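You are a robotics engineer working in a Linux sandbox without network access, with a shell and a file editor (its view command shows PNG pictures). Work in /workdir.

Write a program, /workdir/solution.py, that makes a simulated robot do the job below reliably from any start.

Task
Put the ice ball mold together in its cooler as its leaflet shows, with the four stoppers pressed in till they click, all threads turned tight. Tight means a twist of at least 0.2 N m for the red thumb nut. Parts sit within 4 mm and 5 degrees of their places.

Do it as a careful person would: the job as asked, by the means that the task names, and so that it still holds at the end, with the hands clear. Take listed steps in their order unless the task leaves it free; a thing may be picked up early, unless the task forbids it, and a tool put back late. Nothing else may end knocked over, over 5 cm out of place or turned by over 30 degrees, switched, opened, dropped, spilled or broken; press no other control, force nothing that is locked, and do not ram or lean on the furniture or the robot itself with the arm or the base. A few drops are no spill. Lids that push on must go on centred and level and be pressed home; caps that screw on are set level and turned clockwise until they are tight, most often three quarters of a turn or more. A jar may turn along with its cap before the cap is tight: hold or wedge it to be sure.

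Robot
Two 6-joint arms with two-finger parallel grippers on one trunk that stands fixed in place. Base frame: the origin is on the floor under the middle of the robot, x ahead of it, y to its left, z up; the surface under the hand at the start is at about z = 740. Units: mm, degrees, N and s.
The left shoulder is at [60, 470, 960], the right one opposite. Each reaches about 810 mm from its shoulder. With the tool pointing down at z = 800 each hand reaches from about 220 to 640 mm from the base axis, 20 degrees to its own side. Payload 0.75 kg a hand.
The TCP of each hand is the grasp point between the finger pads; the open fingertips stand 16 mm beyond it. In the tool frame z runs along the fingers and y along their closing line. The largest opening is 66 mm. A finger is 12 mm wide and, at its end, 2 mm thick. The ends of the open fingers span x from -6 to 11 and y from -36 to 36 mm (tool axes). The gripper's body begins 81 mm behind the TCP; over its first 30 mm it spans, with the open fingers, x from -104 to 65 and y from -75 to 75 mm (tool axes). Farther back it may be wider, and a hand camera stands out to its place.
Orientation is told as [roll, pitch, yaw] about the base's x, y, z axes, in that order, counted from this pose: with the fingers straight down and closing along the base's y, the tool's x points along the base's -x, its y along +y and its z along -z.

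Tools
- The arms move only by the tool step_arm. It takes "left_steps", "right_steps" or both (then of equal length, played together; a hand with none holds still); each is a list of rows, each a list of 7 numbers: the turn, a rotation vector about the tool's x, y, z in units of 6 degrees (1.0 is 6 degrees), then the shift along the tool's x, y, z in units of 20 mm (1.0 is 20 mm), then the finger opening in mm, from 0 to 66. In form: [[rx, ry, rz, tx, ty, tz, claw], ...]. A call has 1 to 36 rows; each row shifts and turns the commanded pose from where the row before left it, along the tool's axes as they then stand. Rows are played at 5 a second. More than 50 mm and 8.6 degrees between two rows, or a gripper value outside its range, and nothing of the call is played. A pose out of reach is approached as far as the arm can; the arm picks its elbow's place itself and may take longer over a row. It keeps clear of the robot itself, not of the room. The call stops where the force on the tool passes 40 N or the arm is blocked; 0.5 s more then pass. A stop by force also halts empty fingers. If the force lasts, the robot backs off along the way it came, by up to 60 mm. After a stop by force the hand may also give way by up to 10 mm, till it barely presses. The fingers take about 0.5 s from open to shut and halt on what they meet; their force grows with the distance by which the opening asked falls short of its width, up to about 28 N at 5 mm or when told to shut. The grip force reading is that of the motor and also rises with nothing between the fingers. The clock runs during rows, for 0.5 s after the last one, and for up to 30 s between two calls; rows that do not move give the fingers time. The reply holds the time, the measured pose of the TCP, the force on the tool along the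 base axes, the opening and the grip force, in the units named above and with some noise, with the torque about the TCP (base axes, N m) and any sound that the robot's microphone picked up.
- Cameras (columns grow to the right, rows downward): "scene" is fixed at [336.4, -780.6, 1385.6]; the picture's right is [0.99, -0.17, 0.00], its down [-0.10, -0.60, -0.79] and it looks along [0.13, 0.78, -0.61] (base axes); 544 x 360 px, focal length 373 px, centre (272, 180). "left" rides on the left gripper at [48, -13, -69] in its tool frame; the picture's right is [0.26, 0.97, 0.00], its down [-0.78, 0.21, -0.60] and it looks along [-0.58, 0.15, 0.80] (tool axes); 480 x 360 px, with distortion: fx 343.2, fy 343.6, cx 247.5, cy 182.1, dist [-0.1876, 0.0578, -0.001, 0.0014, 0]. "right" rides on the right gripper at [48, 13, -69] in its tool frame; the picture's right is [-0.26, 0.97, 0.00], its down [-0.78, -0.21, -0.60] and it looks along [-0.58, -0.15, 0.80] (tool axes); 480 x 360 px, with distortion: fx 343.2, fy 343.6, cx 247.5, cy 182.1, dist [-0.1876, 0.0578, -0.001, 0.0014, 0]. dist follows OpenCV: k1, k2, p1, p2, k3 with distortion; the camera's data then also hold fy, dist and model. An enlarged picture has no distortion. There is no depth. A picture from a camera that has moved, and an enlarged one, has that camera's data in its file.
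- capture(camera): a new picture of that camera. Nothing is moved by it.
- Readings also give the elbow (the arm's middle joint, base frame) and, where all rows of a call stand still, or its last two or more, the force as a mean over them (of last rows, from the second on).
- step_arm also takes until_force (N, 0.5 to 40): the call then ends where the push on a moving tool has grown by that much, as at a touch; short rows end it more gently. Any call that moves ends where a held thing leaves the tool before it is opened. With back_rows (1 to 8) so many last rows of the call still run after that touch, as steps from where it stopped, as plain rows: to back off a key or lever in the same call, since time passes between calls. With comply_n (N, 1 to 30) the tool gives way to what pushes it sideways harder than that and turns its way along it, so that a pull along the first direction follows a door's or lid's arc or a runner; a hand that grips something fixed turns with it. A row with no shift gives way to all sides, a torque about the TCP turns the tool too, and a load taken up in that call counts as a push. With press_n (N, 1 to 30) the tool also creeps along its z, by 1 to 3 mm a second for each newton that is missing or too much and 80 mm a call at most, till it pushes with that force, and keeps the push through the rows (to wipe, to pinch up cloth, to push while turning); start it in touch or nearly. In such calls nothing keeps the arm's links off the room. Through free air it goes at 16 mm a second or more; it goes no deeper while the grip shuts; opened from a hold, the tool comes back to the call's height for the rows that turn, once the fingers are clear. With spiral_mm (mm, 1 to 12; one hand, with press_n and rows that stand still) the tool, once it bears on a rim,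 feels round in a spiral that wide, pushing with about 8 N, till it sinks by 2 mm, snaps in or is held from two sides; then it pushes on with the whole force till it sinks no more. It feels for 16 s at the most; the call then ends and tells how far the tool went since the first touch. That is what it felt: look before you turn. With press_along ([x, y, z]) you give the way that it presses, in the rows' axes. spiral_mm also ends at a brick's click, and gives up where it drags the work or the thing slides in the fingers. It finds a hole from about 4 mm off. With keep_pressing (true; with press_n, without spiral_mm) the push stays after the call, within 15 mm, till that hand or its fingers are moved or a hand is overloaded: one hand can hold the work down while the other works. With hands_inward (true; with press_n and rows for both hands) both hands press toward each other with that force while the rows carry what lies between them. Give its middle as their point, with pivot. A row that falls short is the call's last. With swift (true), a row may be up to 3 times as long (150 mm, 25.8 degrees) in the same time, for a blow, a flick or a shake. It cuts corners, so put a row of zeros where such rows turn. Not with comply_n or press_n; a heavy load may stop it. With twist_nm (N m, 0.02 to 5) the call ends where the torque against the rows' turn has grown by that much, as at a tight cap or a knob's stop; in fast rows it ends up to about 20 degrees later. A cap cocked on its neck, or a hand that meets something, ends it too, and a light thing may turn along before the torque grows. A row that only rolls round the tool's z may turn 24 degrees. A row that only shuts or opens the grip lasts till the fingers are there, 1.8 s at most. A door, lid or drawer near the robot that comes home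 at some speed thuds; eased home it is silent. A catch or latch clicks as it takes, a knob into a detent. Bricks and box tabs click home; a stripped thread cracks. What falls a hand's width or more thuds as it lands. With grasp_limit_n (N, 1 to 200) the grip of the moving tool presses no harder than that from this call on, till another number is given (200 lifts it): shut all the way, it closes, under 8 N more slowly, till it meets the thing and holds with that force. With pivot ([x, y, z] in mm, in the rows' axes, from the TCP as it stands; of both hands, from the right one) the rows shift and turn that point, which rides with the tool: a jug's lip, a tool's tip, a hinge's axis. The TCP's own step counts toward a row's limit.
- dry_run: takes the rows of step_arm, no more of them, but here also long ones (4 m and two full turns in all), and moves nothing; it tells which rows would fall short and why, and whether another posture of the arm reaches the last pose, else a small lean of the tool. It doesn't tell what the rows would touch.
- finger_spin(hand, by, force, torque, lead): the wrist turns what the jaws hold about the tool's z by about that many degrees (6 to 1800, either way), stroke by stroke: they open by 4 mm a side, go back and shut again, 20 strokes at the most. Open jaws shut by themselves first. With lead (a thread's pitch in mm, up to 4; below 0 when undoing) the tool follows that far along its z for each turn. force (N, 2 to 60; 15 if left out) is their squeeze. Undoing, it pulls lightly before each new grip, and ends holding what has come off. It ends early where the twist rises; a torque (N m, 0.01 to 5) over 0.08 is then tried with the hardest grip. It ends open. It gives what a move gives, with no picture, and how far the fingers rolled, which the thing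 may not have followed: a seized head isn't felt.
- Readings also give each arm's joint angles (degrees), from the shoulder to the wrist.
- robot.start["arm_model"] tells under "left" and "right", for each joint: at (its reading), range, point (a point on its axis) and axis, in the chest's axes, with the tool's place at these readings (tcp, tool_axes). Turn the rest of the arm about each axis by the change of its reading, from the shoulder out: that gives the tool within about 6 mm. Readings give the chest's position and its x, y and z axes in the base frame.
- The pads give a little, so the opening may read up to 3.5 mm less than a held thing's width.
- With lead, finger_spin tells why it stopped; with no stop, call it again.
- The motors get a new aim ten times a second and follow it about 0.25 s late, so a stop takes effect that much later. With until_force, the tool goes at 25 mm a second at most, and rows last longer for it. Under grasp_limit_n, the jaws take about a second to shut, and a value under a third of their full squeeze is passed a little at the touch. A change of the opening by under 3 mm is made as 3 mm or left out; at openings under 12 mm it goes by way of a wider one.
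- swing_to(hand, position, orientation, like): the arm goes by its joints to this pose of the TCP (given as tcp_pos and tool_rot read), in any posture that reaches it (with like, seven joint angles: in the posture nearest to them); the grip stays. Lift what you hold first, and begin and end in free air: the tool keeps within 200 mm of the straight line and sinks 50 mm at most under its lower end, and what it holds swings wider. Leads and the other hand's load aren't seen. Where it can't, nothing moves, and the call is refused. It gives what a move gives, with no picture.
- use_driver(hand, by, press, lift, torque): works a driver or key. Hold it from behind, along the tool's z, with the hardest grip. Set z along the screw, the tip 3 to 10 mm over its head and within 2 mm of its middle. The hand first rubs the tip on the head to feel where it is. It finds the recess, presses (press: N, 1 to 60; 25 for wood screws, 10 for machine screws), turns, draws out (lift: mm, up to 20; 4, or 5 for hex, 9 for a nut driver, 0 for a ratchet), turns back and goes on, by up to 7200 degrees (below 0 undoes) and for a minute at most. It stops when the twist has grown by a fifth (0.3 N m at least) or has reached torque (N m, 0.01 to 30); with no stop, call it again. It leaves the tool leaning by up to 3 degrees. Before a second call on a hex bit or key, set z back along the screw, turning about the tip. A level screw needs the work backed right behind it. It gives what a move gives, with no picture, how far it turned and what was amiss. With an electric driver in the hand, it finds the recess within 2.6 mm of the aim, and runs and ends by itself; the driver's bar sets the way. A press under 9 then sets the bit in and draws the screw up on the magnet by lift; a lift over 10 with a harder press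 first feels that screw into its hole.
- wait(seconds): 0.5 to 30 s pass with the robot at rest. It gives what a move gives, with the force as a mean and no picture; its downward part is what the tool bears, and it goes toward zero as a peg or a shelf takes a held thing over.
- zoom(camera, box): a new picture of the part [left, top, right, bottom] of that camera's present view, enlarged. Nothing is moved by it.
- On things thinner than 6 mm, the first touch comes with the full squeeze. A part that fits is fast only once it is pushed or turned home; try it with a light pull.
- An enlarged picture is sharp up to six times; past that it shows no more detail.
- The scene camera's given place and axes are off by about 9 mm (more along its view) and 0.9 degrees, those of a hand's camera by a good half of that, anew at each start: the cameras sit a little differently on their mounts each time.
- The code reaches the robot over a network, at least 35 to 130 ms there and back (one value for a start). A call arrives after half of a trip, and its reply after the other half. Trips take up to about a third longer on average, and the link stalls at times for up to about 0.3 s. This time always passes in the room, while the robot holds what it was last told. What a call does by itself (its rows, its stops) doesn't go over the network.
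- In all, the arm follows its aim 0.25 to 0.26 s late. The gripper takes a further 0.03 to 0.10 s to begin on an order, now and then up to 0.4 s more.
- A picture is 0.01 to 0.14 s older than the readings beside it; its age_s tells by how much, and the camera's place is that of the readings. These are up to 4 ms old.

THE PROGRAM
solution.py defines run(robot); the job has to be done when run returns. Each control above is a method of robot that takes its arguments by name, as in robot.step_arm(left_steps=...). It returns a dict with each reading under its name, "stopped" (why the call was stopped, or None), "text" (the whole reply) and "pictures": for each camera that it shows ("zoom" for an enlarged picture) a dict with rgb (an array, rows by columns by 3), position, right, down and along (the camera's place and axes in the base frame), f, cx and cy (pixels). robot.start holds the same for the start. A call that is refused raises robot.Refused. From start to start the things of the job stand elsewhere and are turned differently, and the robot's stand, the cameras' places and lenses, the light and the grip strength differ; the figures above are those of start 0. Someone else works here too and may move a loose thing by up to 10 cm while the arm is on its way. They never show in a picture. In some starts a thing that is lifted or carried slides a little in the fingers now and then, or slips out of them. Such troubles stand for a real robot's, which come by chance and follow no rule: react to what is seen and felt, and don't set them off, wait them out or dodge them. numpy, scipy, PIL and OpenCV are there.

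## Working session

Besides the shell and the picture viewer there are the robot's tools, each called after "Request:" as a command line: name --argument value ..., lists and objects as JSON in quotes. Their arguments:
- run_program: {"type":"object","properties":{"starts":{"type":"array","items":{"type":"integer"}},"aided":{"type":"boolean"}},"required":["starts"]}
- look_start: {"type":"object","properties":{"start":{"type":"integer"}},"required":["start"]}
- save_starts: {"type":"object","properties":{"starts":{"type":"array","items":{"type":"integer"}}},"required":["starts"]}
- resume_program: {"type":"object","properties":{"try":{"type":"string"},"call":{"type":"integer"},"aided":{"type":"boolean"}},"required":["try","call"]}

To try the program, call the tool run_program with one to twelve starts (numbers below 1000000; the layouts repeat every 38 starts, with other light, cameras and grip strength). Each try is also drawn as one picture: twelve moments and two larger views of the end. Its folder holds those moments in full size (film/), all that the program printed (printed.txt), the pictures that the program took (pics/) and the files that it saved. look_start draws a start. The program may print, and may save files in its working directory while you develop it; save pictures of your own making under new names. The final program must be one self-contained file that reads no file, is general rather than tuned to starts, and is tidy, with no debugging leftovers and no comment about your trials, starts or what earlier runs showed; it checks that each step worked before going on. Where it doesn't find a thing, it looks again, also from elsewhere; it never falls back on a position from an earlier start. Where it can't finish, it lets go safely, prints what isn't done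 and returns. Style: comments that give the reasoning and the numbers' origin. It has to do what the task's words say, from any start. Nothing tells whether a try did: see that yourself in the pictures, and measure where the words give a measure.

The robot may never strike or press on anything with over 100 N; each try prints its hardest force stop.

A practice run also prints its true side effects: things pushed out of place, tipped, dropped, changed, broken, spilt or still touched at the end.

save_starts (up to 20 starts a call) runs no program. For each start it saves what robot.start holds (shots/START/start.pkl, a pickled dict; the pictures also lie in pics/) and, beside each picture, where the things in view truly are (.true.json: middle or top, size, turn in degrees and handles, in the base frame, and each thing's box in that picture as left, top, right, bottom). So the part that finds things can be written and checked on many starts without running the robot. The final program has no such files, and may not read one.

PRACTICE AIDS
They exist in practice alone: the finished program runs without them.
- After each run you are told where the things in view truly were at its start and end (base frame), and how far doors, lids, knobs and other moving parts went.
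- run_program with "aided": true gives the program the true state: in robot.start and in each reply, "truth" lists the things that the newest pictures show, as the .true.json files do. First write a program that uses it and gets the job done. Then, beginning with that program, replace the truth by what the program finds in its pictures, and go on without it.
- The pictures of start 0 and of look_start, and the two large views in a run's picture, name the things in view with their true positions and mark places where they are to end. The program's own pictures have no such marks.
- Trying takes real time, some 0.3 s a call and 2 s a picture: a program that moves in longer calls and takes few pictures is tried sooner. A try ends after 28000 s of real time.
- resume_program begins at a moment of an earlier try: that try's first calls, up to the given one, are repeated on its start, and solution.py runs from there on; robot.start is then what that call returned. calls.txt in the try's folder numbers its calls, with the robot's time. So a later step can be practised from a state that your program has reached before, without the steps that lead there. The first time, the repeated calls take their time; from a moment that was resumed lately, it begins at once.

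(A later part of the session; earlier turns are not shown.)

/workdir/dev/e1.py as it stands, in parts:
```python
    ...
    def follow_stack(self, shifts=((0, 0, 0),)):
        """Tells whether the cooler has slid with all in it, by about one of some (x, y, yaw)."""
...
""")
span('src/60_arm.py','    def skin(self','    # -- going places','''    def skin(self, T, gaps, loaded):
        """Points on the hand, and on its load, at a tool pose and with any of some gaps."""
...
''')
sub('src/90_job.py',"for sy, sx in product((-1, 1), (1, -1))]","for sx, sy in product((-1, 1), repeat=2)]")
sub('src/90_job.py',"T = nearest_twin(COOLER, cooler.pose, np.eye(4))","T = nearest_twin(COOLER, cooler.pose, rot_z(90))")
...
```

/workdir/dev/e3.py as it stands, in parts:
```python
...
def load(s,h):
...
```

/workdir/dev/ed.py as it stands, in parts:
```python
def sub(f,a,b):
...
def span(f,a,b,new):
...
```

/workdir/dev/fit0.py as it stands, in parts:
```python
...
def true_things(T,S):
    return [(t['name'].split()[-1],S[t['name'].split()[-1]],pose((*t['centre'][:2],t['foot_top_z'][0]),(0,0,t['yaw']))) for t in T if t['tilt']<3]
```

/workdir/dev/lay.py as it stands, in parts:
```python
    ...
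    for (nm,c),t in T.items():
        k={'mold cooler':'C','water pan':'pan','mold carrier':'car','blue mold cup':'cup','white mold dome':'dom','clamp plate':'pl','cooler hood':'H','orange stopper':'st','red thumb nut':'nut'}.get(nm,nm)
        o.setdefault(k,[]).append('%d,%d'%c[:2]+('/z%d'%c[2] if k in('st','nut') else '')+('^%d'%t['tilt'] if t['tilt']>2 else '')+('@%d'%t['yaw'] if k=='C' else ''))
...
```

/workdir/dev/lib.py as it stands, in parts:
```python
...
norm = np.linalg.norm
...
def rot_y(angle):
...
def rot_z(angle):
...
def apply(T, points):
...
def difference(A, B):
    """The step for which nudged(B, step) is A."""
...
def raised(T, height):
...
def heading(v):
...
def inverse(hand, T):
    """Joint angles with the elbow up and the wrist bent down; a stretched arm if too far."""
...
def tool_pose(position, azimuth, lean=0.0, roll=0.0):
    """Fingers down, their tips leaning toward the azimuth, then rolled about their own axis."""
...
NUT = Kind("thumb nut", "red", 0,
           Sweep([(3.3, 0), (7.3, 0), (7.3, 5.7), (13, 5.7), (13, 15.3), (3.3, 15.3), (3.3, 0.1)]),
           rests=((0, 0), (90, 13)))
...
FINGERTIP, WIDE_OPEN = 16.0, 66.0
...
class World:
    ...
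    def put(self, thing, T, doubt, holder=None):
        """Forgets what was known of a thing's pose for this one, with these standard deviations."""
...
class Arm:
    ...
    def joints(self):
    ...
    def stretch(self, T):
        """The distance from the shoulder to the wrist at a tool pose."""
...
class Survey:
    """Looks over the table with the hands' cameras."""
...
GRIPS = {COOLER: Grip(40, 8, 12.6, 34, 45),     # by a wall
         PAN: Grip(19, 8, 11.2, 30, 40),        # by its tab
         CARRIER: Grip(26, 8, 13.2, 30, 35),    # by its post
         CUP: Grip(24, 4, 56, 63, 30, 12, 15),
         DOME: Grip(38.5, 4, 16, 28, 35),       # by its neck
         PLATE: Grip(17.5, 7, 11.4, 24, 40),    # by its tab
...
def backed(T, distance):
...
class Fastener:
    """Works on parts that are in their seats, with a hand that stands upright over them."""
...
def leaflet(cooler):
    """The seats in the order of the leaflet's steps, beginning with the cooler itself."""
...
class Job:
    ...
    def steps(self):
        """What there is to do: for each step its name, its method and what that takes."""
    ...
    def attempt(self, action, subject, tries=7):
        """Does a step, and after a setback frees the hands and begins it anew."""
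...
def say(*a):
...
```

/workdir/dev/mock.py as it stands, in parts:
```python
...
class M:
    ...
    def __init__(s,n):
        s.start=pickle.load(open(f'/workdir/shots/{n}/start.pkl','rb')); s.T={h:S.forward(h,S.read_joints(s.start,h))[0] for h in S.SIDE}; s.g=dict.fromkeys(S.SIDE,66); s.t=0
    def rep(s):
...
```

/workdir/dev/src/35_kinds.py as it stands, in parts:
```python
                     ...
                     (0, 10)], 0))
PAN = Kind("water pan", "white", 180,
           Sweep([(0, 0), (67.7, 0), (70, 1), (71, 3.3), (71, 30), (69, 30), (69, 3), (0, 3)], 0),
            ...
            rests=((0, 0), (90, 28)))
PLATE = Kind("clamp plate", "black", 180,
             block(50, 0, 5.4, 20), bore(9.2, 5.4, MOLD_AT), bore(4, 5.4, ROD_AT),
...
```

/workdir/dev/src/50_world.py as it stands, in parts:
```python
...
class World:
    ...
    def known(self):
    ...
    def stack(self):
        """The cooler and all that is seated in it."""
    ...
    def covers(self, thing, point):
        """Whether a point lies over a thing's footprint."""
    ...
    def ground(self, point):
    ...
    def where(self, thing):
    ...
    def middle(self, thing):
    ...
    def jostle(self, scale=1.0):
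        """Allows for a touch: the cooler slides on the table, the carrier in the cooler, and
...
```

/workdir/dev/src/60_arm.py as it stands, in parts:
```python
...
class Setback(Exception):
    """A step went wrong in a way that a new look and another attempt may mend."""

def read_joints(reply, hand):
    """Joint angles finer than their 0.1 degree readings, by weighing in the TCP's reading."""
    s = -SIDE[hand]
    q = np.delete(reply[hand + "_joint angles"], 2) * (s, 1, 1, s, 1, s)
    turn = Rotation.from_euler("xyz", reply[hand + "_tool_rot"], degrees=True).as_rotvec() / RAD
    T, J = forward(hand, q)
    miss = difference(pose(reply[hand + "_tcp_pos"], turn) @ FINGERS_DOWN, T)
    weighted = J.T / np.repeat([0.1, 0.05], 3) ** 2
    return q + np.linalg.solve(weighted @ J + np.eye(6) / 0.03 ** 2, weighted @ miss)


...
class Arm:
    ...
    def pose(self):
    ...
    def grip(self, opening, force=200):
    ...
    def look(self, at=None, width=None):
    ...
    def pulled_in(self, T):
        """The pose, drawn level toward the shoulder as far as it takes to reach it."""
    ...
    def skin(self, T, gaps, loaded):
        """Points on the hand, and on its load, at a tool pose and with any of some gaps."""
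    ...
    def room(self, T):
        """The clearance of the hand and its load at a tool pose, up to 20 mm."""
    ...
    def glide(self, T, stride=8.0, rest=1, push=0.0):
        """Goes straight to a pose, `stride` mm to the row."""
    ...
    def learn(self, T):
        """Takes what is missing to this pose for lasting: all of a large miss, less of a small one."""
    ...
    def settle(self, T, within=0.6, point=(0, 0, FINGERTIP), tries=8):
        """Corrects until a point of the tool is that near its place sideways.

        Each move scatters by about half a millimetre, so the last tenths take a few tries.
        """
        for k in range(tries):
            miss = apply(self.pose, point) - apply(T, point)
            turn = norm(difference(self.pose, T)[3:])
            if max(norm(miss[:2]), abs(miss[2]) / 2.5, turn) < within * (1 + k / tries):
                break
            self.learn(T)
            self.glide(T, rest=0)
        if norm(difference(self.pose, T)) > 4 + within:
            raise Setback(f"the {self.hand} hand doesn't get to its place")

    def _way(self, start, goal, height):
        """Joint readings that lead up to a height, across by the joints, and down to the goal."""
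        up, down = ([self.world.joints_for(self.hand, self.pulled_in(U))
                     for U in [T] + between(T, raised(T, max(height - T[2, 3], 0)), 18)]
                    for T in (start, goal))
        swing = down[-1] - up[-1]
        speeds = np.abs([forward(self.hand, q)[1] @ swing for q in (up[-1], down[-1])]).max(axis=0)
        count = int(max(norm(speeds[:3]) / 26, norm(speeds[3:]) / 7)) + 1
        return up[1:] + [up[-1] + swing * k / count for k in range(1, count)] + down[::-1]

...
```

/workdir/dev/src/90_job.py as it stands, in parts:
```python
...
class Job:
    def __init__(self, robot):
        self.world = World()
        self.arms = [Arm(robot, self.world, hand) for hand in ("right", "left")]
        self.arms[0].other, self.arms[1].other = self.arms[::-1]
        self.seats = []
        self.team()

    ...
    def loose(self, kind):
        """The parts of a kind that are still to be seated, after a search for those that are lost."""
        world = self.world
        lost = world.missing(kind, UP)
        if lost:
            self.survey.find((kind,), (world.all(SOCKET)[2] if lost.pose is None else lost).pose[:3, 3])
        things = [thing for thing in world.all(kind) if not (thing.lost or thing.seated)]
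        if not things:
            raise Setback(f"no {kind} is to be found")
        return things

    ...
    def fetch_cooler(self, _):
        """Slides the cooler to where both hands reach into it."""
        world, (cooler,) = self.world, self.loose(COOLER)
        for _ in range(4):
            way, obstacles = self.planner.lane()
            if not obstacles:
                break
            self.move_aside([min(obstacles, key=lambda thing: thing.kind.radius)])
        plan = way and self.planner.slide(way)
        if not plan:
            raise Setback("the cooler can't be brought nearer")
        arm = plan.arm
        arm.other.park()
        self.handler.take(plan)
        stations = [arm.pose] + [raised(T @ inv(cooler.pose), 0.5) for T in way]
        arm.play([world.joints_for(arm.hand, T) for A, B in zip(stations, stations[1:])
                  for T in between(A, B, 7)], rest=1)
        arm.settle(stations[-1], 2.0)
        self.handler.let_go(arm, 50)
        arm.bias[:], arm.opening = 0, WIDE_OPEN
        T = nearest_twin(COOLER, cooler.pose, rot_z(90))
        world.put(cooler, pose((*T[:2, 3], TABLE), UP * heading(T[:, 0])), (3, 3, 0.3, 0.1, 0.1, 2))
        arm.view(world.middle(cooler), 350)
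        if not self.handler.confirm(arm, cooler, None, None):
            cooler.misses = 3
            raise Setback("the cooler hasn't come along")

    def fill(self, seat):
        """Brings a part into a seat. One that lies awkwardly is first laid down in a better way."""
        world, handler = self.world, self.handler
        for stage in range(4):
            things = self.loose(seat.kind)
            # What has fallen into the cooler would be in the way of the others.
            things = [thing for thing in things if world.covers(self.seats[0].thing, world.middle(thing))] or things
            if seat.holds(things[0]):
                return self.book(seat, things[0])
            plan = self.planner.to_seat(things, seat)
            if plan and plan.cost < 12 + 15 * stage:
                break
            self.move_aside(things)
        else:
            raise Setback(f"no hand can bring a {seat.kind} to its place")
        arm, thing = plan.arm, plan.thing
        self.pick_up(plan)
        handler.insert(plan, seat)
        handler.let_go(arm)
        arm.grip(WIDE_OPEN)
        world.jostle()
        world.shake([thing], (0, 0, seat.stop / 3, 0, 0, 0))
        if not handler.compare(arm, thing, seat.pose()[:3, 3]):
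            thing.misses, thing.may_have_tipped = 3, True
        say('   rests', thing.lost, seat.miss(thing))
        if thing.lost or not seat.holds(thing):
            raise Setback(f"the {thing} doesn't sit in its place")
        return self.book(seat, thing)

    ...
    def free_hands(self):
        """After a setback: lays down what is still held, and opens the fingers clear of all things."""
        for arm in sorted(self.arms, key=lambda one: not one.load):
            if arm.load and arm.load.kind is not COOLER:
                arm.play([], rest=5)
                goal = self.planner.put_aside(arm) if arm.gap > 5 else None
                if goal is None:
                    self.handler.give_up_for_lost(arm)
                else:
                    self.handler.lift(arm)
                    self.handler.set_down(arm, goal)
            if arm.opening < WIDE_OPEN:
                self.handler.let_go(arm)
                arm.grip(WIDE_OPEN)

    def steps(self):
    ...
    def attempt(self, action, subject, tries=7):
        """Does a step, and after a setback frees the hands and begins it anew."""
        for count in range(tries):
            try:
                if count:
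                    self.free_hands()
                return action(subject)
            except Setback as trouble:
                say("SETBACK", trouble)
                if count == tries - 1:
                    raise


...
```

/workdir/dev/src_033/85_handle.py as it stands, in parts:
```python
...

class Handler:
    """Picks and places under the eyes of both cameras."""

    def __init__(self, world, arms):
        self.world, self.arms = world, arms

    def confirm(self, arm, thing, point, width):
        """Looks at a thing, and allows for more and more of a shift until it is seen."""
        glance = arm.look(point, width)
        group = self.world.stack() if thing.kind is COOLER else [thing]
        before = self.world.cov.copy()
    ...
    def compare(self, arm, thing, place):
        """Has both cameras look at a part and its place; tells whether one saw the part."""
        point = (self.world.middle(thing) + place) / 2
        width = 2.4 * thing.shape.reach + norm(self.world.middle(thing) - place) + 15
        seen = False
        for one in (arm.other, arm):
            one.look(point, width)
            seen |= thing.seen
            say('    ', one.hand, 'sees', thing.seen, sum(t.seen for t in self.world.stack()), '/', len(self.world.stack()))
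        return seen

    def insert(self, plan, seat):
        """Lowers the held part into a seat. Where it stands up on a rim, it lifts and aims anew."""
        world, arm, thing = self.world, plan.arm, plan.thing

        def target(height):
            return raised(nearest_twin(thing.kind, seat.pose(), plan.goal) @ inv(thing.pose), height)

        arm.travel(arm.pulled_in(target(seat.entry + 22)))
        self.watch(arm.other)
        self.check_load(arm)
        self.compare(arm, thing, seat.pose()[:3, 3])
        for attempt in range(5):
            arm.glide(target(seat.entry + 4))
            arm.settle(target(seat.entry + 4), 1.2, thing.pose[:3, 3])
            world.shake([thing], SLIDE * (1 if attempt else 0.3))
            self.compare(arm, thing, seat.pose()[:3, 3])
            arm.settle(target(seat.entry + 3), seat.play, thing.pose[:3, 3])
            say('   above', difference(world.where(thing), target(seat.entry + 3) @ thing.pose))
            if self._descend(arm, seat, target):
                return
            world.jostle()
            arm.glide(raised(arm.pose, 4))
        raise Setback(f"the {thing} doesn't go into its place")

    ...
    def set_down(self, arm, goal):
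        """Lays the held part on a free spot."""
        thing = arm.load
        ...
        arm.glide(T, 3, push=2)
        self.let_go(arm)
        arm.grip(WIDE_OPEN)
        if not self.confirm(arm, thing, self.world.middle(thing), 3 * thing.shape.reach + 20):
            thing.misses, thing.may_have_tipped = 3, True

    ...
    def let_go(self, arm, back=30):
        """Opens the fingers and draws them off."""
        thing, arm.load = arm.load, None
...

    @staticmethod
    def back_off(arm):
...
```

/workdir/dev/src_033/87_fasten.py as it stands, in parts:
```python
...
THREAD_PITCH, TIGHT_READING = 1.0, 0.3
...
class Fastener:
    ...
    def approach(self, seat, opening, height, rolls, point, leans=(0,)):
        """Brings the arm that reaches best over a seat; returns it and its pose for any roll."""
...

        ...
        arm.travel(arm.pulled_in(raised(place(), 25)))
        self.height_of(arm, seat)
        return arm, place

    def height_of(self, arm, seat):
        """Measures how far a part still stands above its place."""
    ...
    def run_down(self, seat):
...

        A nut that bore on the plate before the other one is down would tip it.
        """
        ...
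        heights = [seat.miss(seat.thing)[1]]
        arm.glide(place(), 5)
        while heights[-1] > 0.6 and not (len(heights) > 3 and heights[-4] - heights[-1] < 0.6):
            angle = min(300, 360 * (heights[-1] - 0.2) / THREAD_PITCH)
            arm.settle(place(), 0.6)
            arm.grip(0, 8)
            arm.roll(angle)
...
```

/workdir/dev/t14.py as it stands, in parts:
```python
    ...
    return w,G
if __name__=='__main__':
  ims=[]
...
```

View /workdir/dev/v/a.png

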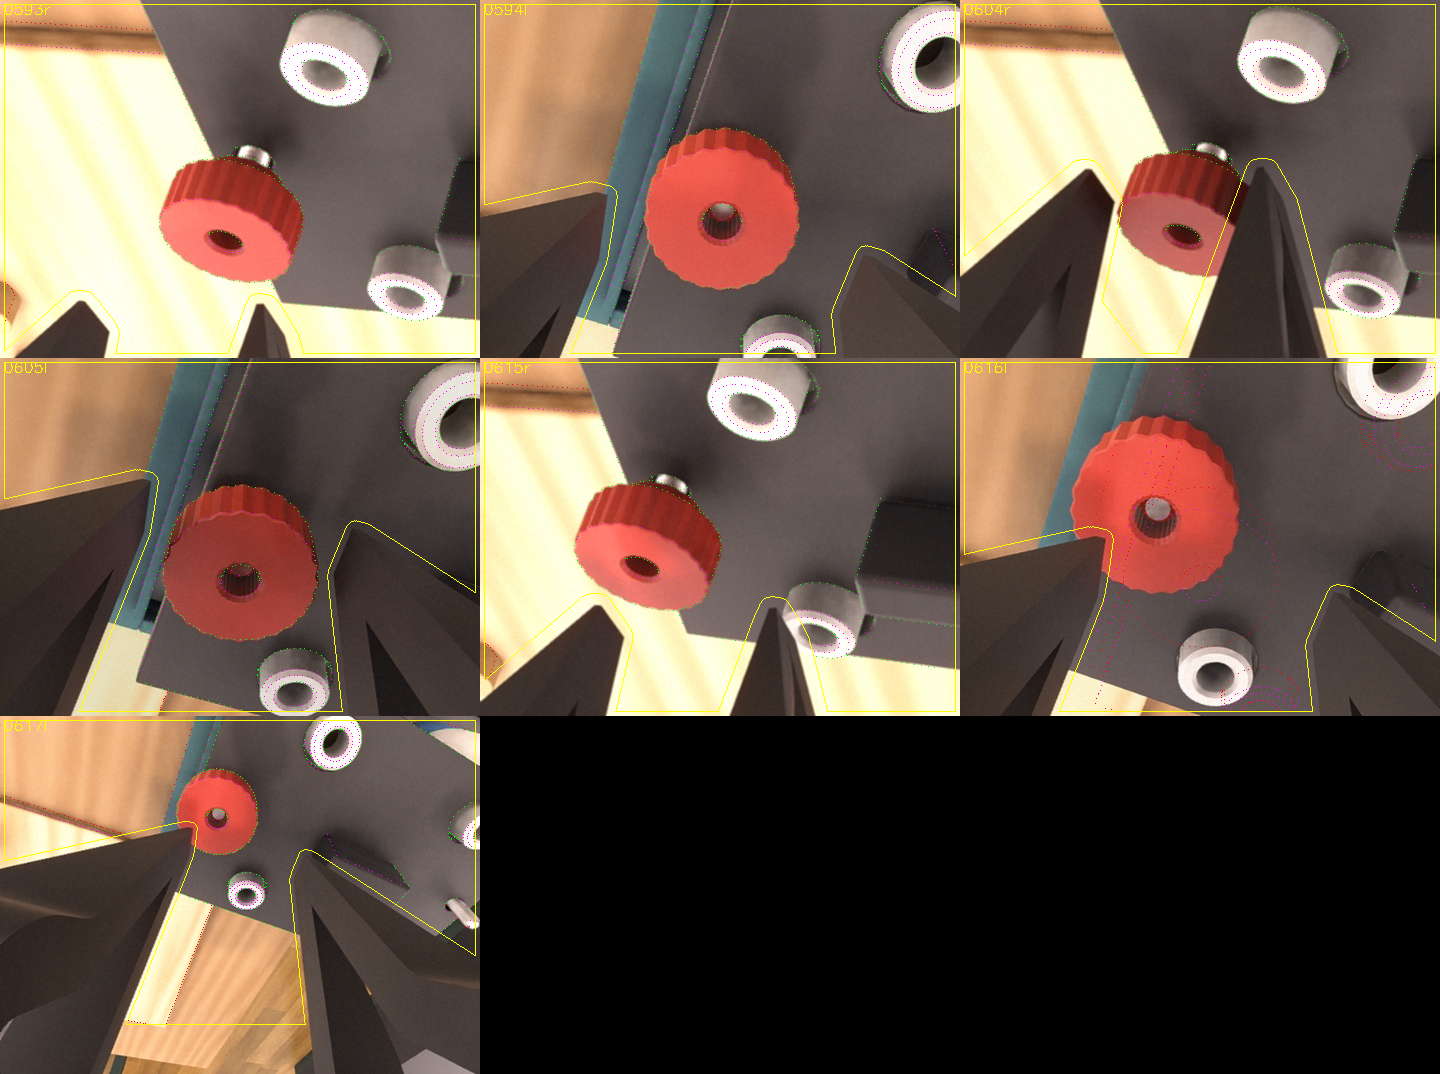

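```bash
cd /workdir/dev; export OMP_NUM_THREADS=1 OPENBLAS_NUM_THREADS=1; cat > e2.py <<'E'
from ed import *
span('src/60_arm.py','        Each move scatters by about','    def _way(','''        Each move scatters by about half a millimetre, so the last tenths take a few tries.
        """
        bias = self.bias
        for k in range(tries + 1):
            miss = apply(self.pose, point) - apply(T, point)
            miss = max(norm(miss[:2]), abs(miss[2]) / 2.5, norm(difference(self.pose, T)[3:]))
            if miss < within * (1 + k / tries):
                return
            if k < tries:
                self.learn(T)
                self.glide(T, rest=0)
        # Something is in the way, and what was learnt against it would make the arm jump later.
        self.bias = bias
        say('   unsettled', miss)
        if miss > 3 + within:
            raise Setback(f"the {self.hand} hand doesn't get to its place")

''')
span('src/87_fasten.py','        A nut that bore on the plate','            arm.grip(0, 8)','''        A nut that bore on the plate before the other one is down would tip it. The last joint's
        axis runs near the edge of the pads, where a round thing gets squeezed out. So the nut
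        is taken deep, where they are wider, and 1 mm off the axis, which the carrier's play allows.
        """
        opening = GRIPS[NUT].opening
        arm, place = self.approach(seat, opening, 19.5, (-150, 150), (1, 0, 0))
        heights = [seat.miss(seat.thing)[1]]
        arm.settle(raised(place(), 18), 1.5)
        arm.glide(raised(place(), -heights[-1]), 5)
        while heights[-1] > 0.6 and not (len(heights) > 3 and heights[-4] - heights[-1] < 0.6):
            angle = min(300, 360 * (heights[-1] - 0.2) / THREAD_PITCH)
            arm.settle(raised(place(), -heights[-1]), 0.7)
''')
sub('src/87_fasten.py','''        arm.glide(place(), 5)
        arm.settle(place(), 0.5)''','''        arm.settle(raised(place(), 25), 2.0)
        arm.glide(place(), 5)
        arm.settle(place(), 0.5)''')
sub('src/87_fasten.py',"arm.settle(raised(place(), 18), 1.5)\n        ","")
sub('src/87_fasten.py',"arm.settle(raised(place(), 25), 2.0)\n        ","")
sub('src/87_fasten.py',"""        self.height_of(arm, seat)
        return arm, place""","""        self.height_of(arm, seat)
        arm.settle(arm.pulled_in(raised(place(), 25)), 3.0)
        return arm, place""")
span('src/85_handle.py','        seen = False\n','    def insert(','''        seen = set()
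        for one in (arm.other, arm):
            one.look(point, width)
            seen |= {other for other in self.world.things if other.seen}
            say('    ', one.hand, 'sees', thing.seen, sum(t.seen for t in self.world.stack()), '/', len(self.world.stack()))
        if not seen & set(self.world.stack()) and arm.other.look().follow_stack(FAR_SHIFTS):
            raise Setback("the cooler has been moved")
        return thing in seen

''')
sub('src/85_handle.py','''

class Handler:''','''
# Somebody may move a thing by up to 10 cm. These (x, y, yaw) cover that for the cooler.
FAR_SHIFTS = [(x, y, yaw) for x, y in product(range(-90, 91, 30), repeat=2) for yaw in (-20, 0, 20)
              if np.hypot(x, y) < 115]


class Handler:''')
sub('src/85_handle.py','''        self.let_go(arm)
        arm.grip(WIDE_OPEN)
''','''        self.let_go(arm)
''')
span('src/85_handle.py','''        """Opens the fingers and draws them off."""''','    @staticmethod','''        """Opens the fingers a little, and fully once they are drawn off far enough for that."""
        thing, arm.load = arm.load, None
        if thing:
            self.world.put(thing, self.world.where(thing), (2, 2, 2, 3, 3, 2))
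            thing.shape = thing.kind.shape
        arm.grip(arm.load_grip.opening if thing else max(arm.opening, min(arm.gap + 10, WIDE_OPEN)))
        ways = [arm.pulled_in(raised(backed(arm.pose, back / 2), up)) for up in np.arange(back / 2, 90, 10)]
        arm.glide(next((T for T in ways if self.world.room(arm.skin(T, (arm.gap, WIDE_OPEN), False), ()) > 5),
                       ways[-1]))
        arm.grip(WIDE_OPEN)

''')
sub('src/90_job.py',"""        handler.let_go(arm)
        arm.grip(WIDE_OPEN)
        world.jostle()""","""        handler.let_go(arm)
        world.jostle()""")
sub('src/90_job.py',"""                self.handler.let_go(arm)
                arm.grip(WIDE_OPEN)
""","""                self.handler.let_go(arm)
""")
sub('src/90_job.py',"arm.bias[:], arm.opening = 0, WIDE_OPEN","arm.bias[:] = 0")
sub('src/90_job.py',"""            raise Setback("the cooler hasn't come along")
""","""            raise Setback("the cooler hasn't come along")
        self.workplace = cooler.pose
        say('   cooler at', cooler.pose[:3, 3], heading(cooler.pose[:, 0]), 'front', world.front)
""")
sub('src/90_job.py',"""        world, handler = self.world, self.handler
        for stage""","""        world, handler, cooler = self.world, self.handler, self.seats[0].thing
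        if world.stack() == [cooler] and (cooler.lost or norm(difference(cooler.pose, self.workplace)) > 12):
            self.fetch_cooler(None)
        for stage""")
sub('src/90_job.py',"world.covers(self.seats[0].thing, world.middle(thing))","world.covers(cooler, world.middle(thing))")
sub('src/90_job.py',"        self.seats = []\n","        self.seats, self.workplace = [], None\n")
sub('src/90_job.py','raise Setback(f"no {kind} is to be found")','raise DeadEnd(f"no {kind} is to be found")')
sub('src/90_job.py',"if count == tries - 1:","if count == tries - 1 or isinstance(trouble, DeadEnd):")
sub('src/60_arm.py','''

def read_joints(''','''

class DeadEnd(Setback):
    """A setback that another attempt won't mend."""


def read_joints(''')
E
python3 e2.py && sh build.sh xc.py && cat t13.py
```

```text
from show import *
for run,st in [(16,104),(16,39),(16,43),(16,45),(16,52),(16,60),(16,69),(16,78),(24,1),(24,11)]:
    fs=files(run,st)[16:19]
    for f in fs:
        w,h,p=load(f)
        if w.rear is None: continue
        for t in w.things: t.__dict__.setdefault('covered',False); t.__dict__.setdefault('shape',t.kind.shape)
        for t in w.all(*SMALL_PARTS): t.pose=None
        g=Glance(w,h,p); g.track_all(); t0=time.time()
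        print(st,f[-8:-4],int(p['f']),{k.name[:5]:[tuple(q.astype(int).tolist()) for q in g.strays(k)] for k in PARTS if g.strays(k)},round(time.time()-t0,1))
```

```bash
cd /workdir/dev; export OMP_NUM_THREADS=1 OPENBLAS_NUM_THREADS=1; grep -A40 "cpu " /workdir/runs/033_start31/log.txt | cut -c10-90; cat > dry.py <<'E'
# dry.py LAYOUTS [seed=] [v=1] [mess=1]: the whole job with perfect arms and eyes, to try the planner
import sys,glob,json; import lib; from lib import *
opt=dict(a.split('=') for a in sys.argv if '=' in a); A=[int(a) for a in sys.argv[1:] if '=' not in a] or range(38)
class R:
    Refused=KeyError
    def __init__(s,n): s.start=pickle.load(open(f'/workdir/shots/{n}/start.pkl','rb'))
notes=[]
def play(s,path,rest=0,push=0,**o):
    for q in path:
        s.world.joints[s.hand]=q; T=s.pose
        if (q<JOINT_LOW).any() or (q>JOINT_HIGH).any() or q[4]<8: notes.append('%s:JOINT%s'%(STEP,q.round()))
        if s.stretch(T)>601: notes.append('%s:FAR'%STEP)
        if s.load: 
            r=s.world.room(s.skin(T,[s.gap],False),(s.load,))
            if r<-.5: notes.append('%s:touch%.0f'%(STEP,r))
    if s.opening>0: s.world.gap[s.hand]=s.opening
Arm.play=play; Arm.roll=lambda s,a:None; Arm._fix_aim=lambda s:None; Arm.twist=.4
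def grip(s,o,f=200): s.opening=float(o); s.world.gap[s.hand]=o or WIDTH
Arm.grip=grip
def look(s,at=None,width=None):
    for t in s.world.things: t.seen=True
Arm.look=look
_take=Handler.take
def take(s,plan):
    global WIDTH; WIDTH=plan.grip.width-plan.grip.give*.8; costs.append('%s%s%.0f'%(plan.thing.kind.name.split()[-1][:3],'^' if plan.goal[2,3]<775 and plan.thing.kind is not PAN else '',plan.cost)+('R' if plan.arm.hand=='right' and plan.thing.kind not in LARGE_PARTS[1:] else '')); _take(s,plan)
Handler.take=take
def height_of(s,arm,seat):
    seat.thing.pose=raised(seat.thing.pose,-seat.miss(seat.thing)[1]*.7); return seat.miss(seat.thing)[1]
Fastener.height_of=height_of
def find(s,kinds,near):
    for t in s.world.things: t.misses=0
Survey.find=find
_say=lib.say
def say(*a):
    if a[0]=='SETBACK': notes.append('%s:%s'%(STEP,a[1]))
    if 'cooler at' in a[0]: costs.append('@%d,%d(%+d)'%(*a[1][:2],a[1][0]-85-a[-1]))
    if a[0] in('plan','SETBACK'): _say(*a)
lib.say=say
def build(n,rng):
    job=Job(R(n)); w=job.world; T={}
    for f in glob.glob(f'/workdir/shots/{n}/pics/*.true.json'):
        for t in json.load(open(f))['things']: T[(t['name'],tuple(t['centre']))]=t
    K={'mold cooler':COOLER,'water pan':PAN,'mold carrier':CARRIER,'blue mold cup':CUP,'white mold dome':DOME,'clamp plate':PLATE,'cooler hood':HOOD,'orange stopper':STOPPER,'red thumb nut':NUT}
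    for (nm,c),t in T.items():
        if nm in K:
            k=K[nm]; th=next(x for x in w.all(k) if x.pose is None); tilt=t['tilt']
            w.put(th,pose(c)@rot_z(t['yaw'] if tilt<45 else rng.uniform(0,360))@rot_y(tilt)@pose(-k.shape.middle),np.ones(6)*.5)
            if tilt==0 and k is not STOPPER: th.pose[2,3]=t['foot_top_z'][0]
    P=np.array([t.pose[:3,3] for t in w.all(CUP,DOME)]); best=(-1,)
    G=np.array([(x,y,0) for x in(-80,0) for y in(-100.5,-33.5,33.5,100.5)])
    for p,g,yaw in product(P,G,np.arange(-6,6.1,.5)):
        B=pose((*p[:2],740))@rot_z(yaw)@pose(-g); d=norm(apply(B,G)[:,None,:2]-P[:,:2],axis=2); sc=np.exp(-d[:4,:4].min(0)/3).sum()+np.exp(-d[4:,4:].min(0)/3).sum()+.01*np.exp(-d.min(0)/30).sum(); best=max(best,(sc,B),key=lambda a:a[0])
    B=best[1]; w.put(w.all(SMALL_BOARD)[0],B@rot_z(90),np.zeros(6))
    for s,at in zip(w.all(SOCKET),SOCKETS_AT): w.put(s,B@pose((*at,8)),np.zeros(6))
    w.front=min((243,293,343),key=lambda e:abs(e+205-B[0,3])); yo=min(range(-100,151,50),key=lambda y:abs(289+y-B[1,3]))
    w.put(w.all(LARGE_BOARD)[0],pose((w.front+212,yo-268,740))@rot_z(90),np.zeros(6))
    for th,at in zip(w.all(NUT),((80,-62,8),(80,-105,8))):
        if th.pose is None: w.put(th,B@pose(at),np.ones(6)*.5)
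    for th in w.all(STOPPER):
        if th.pose is None: w.put(th,B@pose((80,-15,10)),np.ones(6)*.5)
    o=np.vstack([apply(t.pose,t.shape.point) for t in w.known() if t.kind not in SMALL_PARTS]); (_,w.right_end,_),(w.rear,w.left_end,_)=o.min(0)-15,o.max(0)+15
    if opt.get('mess'):
        for th in rng.choice(w.all(*PARTS[1:]),int(opt['mess']),replace=False):
            for k in range(60):
                a=rng.uniform(0,6.3); p=th.pose[:3,3]+rng.uniform(30,100)*np.array([np.cos(a),np.sin(a),0]); p[2]=w.ground(p); tilt,h=th.kind.rests[0]
                U=pose(p+UP*h)@rot_z(rng.uniform(0,360) if tilt else heading(th.pose[:,0])+rng.uniform(-30,30))@rot_y(tilt); pts=apply(U,th.shape.point[::5])
                if pts[:,0].min()>w.front+5 and w.room(pts+UP*4,[th])>3 and all(w.ground(q)==p[2] for q in pts[::20]) and not any(w.covers(x,p) for x in w.all(*PARTS) if x is not th): th.pose=U; costs.append('[%s %d,%d]'%(th,*p[:2])); break
    job.seats=leaflet(w.all(COOLER)[0]); return job
if __name__=='__main__':
  for n in A:
    costs=[]; notes.clear(); job=build(n,np.random.default_rng(n+100*int(opt.get('seed',0)))); t0=time.time(); slow=0; STEP=0
    for a in job.arms: a.world.joints[a.hand]=inverse(a.hand,tool_pose((330, 480 * SIDE[a.hand], TABLE + 280), 0))
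    try:
        for STEP,(name,action,subject) in enumerate(job.steps()): t1=time.time(); job.attempt(action,subject,3); slow=max(slow,time.time()-t1)
    except Setback as e: notes.append('FAILED')
    print(n,' '.join(c for c in costs if c[-1] not in '012' or c[-2].isdigit() or '^' in c),'|',' '.join(dict.fromkeys(notes))[:400],'| %.0f %.0fs'%(slow,time.time()-t0),flush=True)
E
(python3 dry.py $(seq 0 2 37) > d0.txt 2>&1 &) ; timeout 560 python3 dry.py $(seq 1 2 37); cat d0.txt
```

```text
 cpu 30.513127469 real 372.5335991382599
     cooler [343.3  148.07 739.89] 0.9 0.1
     water pan [392.62 -42.2  747.43] 22.4 1.5
     carrier [586.24 -75.78 747.78] 90.2 0.2
     clamp plate [ 402.32 -267.1   748.08] 90.1 0.2
     hood [ 574.67 -266.74  748.17] 0.2 0.1
     cup [389.03 269.44 748.13] 4.2 0.5
     cup [421.2  423.01 748.09] -3.6 0.2
     cup [421.6  355.76 748.11] 4.3 0.0
     cup [420.86 490.32 747.97] -0.6 0.1
     dome [462.49 291.87 747.99] -9.0 0.3
     dome [501.86 356.11 747.97] 0.4 0.1
     dome [501.28 490.49 747.9 ] -0.3 0.1
     dome [504.06 424.2  753.73] -6.7 7.3
     thumb nut [576.05 338.58 747.43] -3.5 0.9
     thumb nut [603.27 264.24 747.6 ] 49.7 1.5
     stopper [581.54 461.11 750.27] 1.2 0.2
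     stopper [581.82 418.99 750.16] 1.2 0.2
     stopper [582.55 377.42 749.33] 178.0 1.1
     stopper [639.14 520.79 748.96] 177.9 89.8
     small board [502.69 390.19 740.  ] 90.5 0.0
     large board [ 506.11 -175.11  740.  ] 89.5 0.0
     socket [581.72 501.88 748.  ] 0.5 0.0
     socket [582.09 459.88 748.  ] 0.5 0.0
     socket [582.45 417.88 748.  ] 0.5 0.0
     socket [582.82 375.89 748.  ] 0.5 0.0
1 coo^0 @337,59(+9) |  | 3 29s
3 coo^0R @381,-42(+3) nut3 sto4 sto11 | 20:no hand gets at the stopper FAILED | 3 23s
5 coo^0 @337,59(+9) | 19:no hand gets at the stopper FAILED | 2 27s
7 coo^0 @346,9(+18) | 20:no hand gets at the stopper FAILED | 2 27s
9 coo^0 @390,22(+12) sto3 sto9 | 21:no hand gets at the stopper FAILED | 2 26s
11 coo^0 @339,59(+11) |  | 3 29s
13 coo^1 @423,83(-4) pan5 | 3:no hand gets at the carrier FAILED | 1 2s
15 coo^0R @371,-56(-6) nut3 sto5 sto4 sto3 | 21:no hand gets at the stopper FAILED | 3 29s
17 coo^0R @346,2(+18) sto3 | 19:no hand gets at the stopper FAILED | 2 32s
19 coo^0 @346,21(+18) | 19:no hand gets at the stopper FAILED | 2 31s
21 coo^0R @345,7(+17) sto3 sto9 | 21:no hand gets at the stopper FAILED | 2 27s
23 coo^0 @385,21(+7) sto3 | 20:no hand gets at the stopper FAILED | 2 26s
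25 coo^0 @381,109(+3) car6 pla3 sto9 | 19:touch-3 19:touch-6 19:touch-14 19:touch-15 19:touch-4 20:no hand gets at the stopper FAILED | 2 24s
27 coo^0 @389,21(+11) sto3 sto9 sto9 |  | 2 25s
29 coo^0 @387,20(+9) sto3 sto9 | 21:no hand gets at the stopper FAILED | 2 24s
31 coo^0 @382,109(+4) pan3 car6 pla4 | 1:no hand gets at the water pan 21:no hand gets at the stopper FAILED | 3 28s
33 coo^0R @385,-42(+7) nut3 sto4 sto4 sto3 | 21:no hand gets at the stopper FAILED | 2 25s
35 coo^0 @345,7(+17) sto3 | 21:no hand gets at the stopper FAILED | 2 24s
37 coo^0R @390,7(+12) sto3 sto11 | 20:no hand gets at the stopper FAILED | 2 25s
0 coo^0 @343,21(+15) | 20:no hand gets at the stopper FAILED | 2 30s
2 coo^0 @434,9(+6) pla3 sto4 sto10 | 20:no hand gets at the stopper FAILED | 2 23s
4 coo^0 @431,8(+3) nut3 sto4 sto3 sto10 | 21:no hand gets at the stopper FAILED | 2 20s
6 coo^0 @384,77(+6) sto11 | 21:the left arm finds no clear way 21:no hand gets at the stopper FAILED | 3 26s
8 coo^0R @336,-43(+8) sto4 sto3 |  | 3 28s
10 coo^0 @343,24(+15) | 21:no hand gets at the stopper FAILED | 3 27s
12 coo^0 @383,82(+5) pla3 sto9 sto9 sto9 sto9 | 19:touch-4 19:touch-5 19:touch-3 19:touch-7 19:touch-12 19:touch-14 19:touch-6 19:touch-1 20:the left arm finds no clear way FAILED | 2 23s
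14 coo^0R @345,-9(+17) sto3 sto10 | 21:no hand gets at the stopper FAILED | 2 26s
16 coo^0R @344,7(+16) sto3 |  | 3 29s
18 coo^0 @337,108(+9) car3 pla3 sto10 | 21:touch-3 | 3 28s
20 coo^0 @388,20(+10) sto3 sto8 |  | 3 27s
22 coo^0 @386,23(+8) sto3 sto10 | 21:no hand gets at the stopper FAILED | 2 22s
24 coo^0 @376,111(-1) car4 pla4 | 20:no hand gets at the stopper FAILED | 2 26s
26 coo^0 @381,108(+3) car6 pla7 hoo3 |  | 4 29s
28 coo^1R @389,7(+11) sto3 | 19:no hand gets at the stopper FAILED | 2 28s
30 coo^0 @382,71(+4) sto9 | 21:no hand gets at the stopper FAILED | 2 26s
32 coo^0 @345,19(+17) sto9 |  | 3 26s
34 coo^0R @342,6(+14) sto3 |  | 3 25s
```

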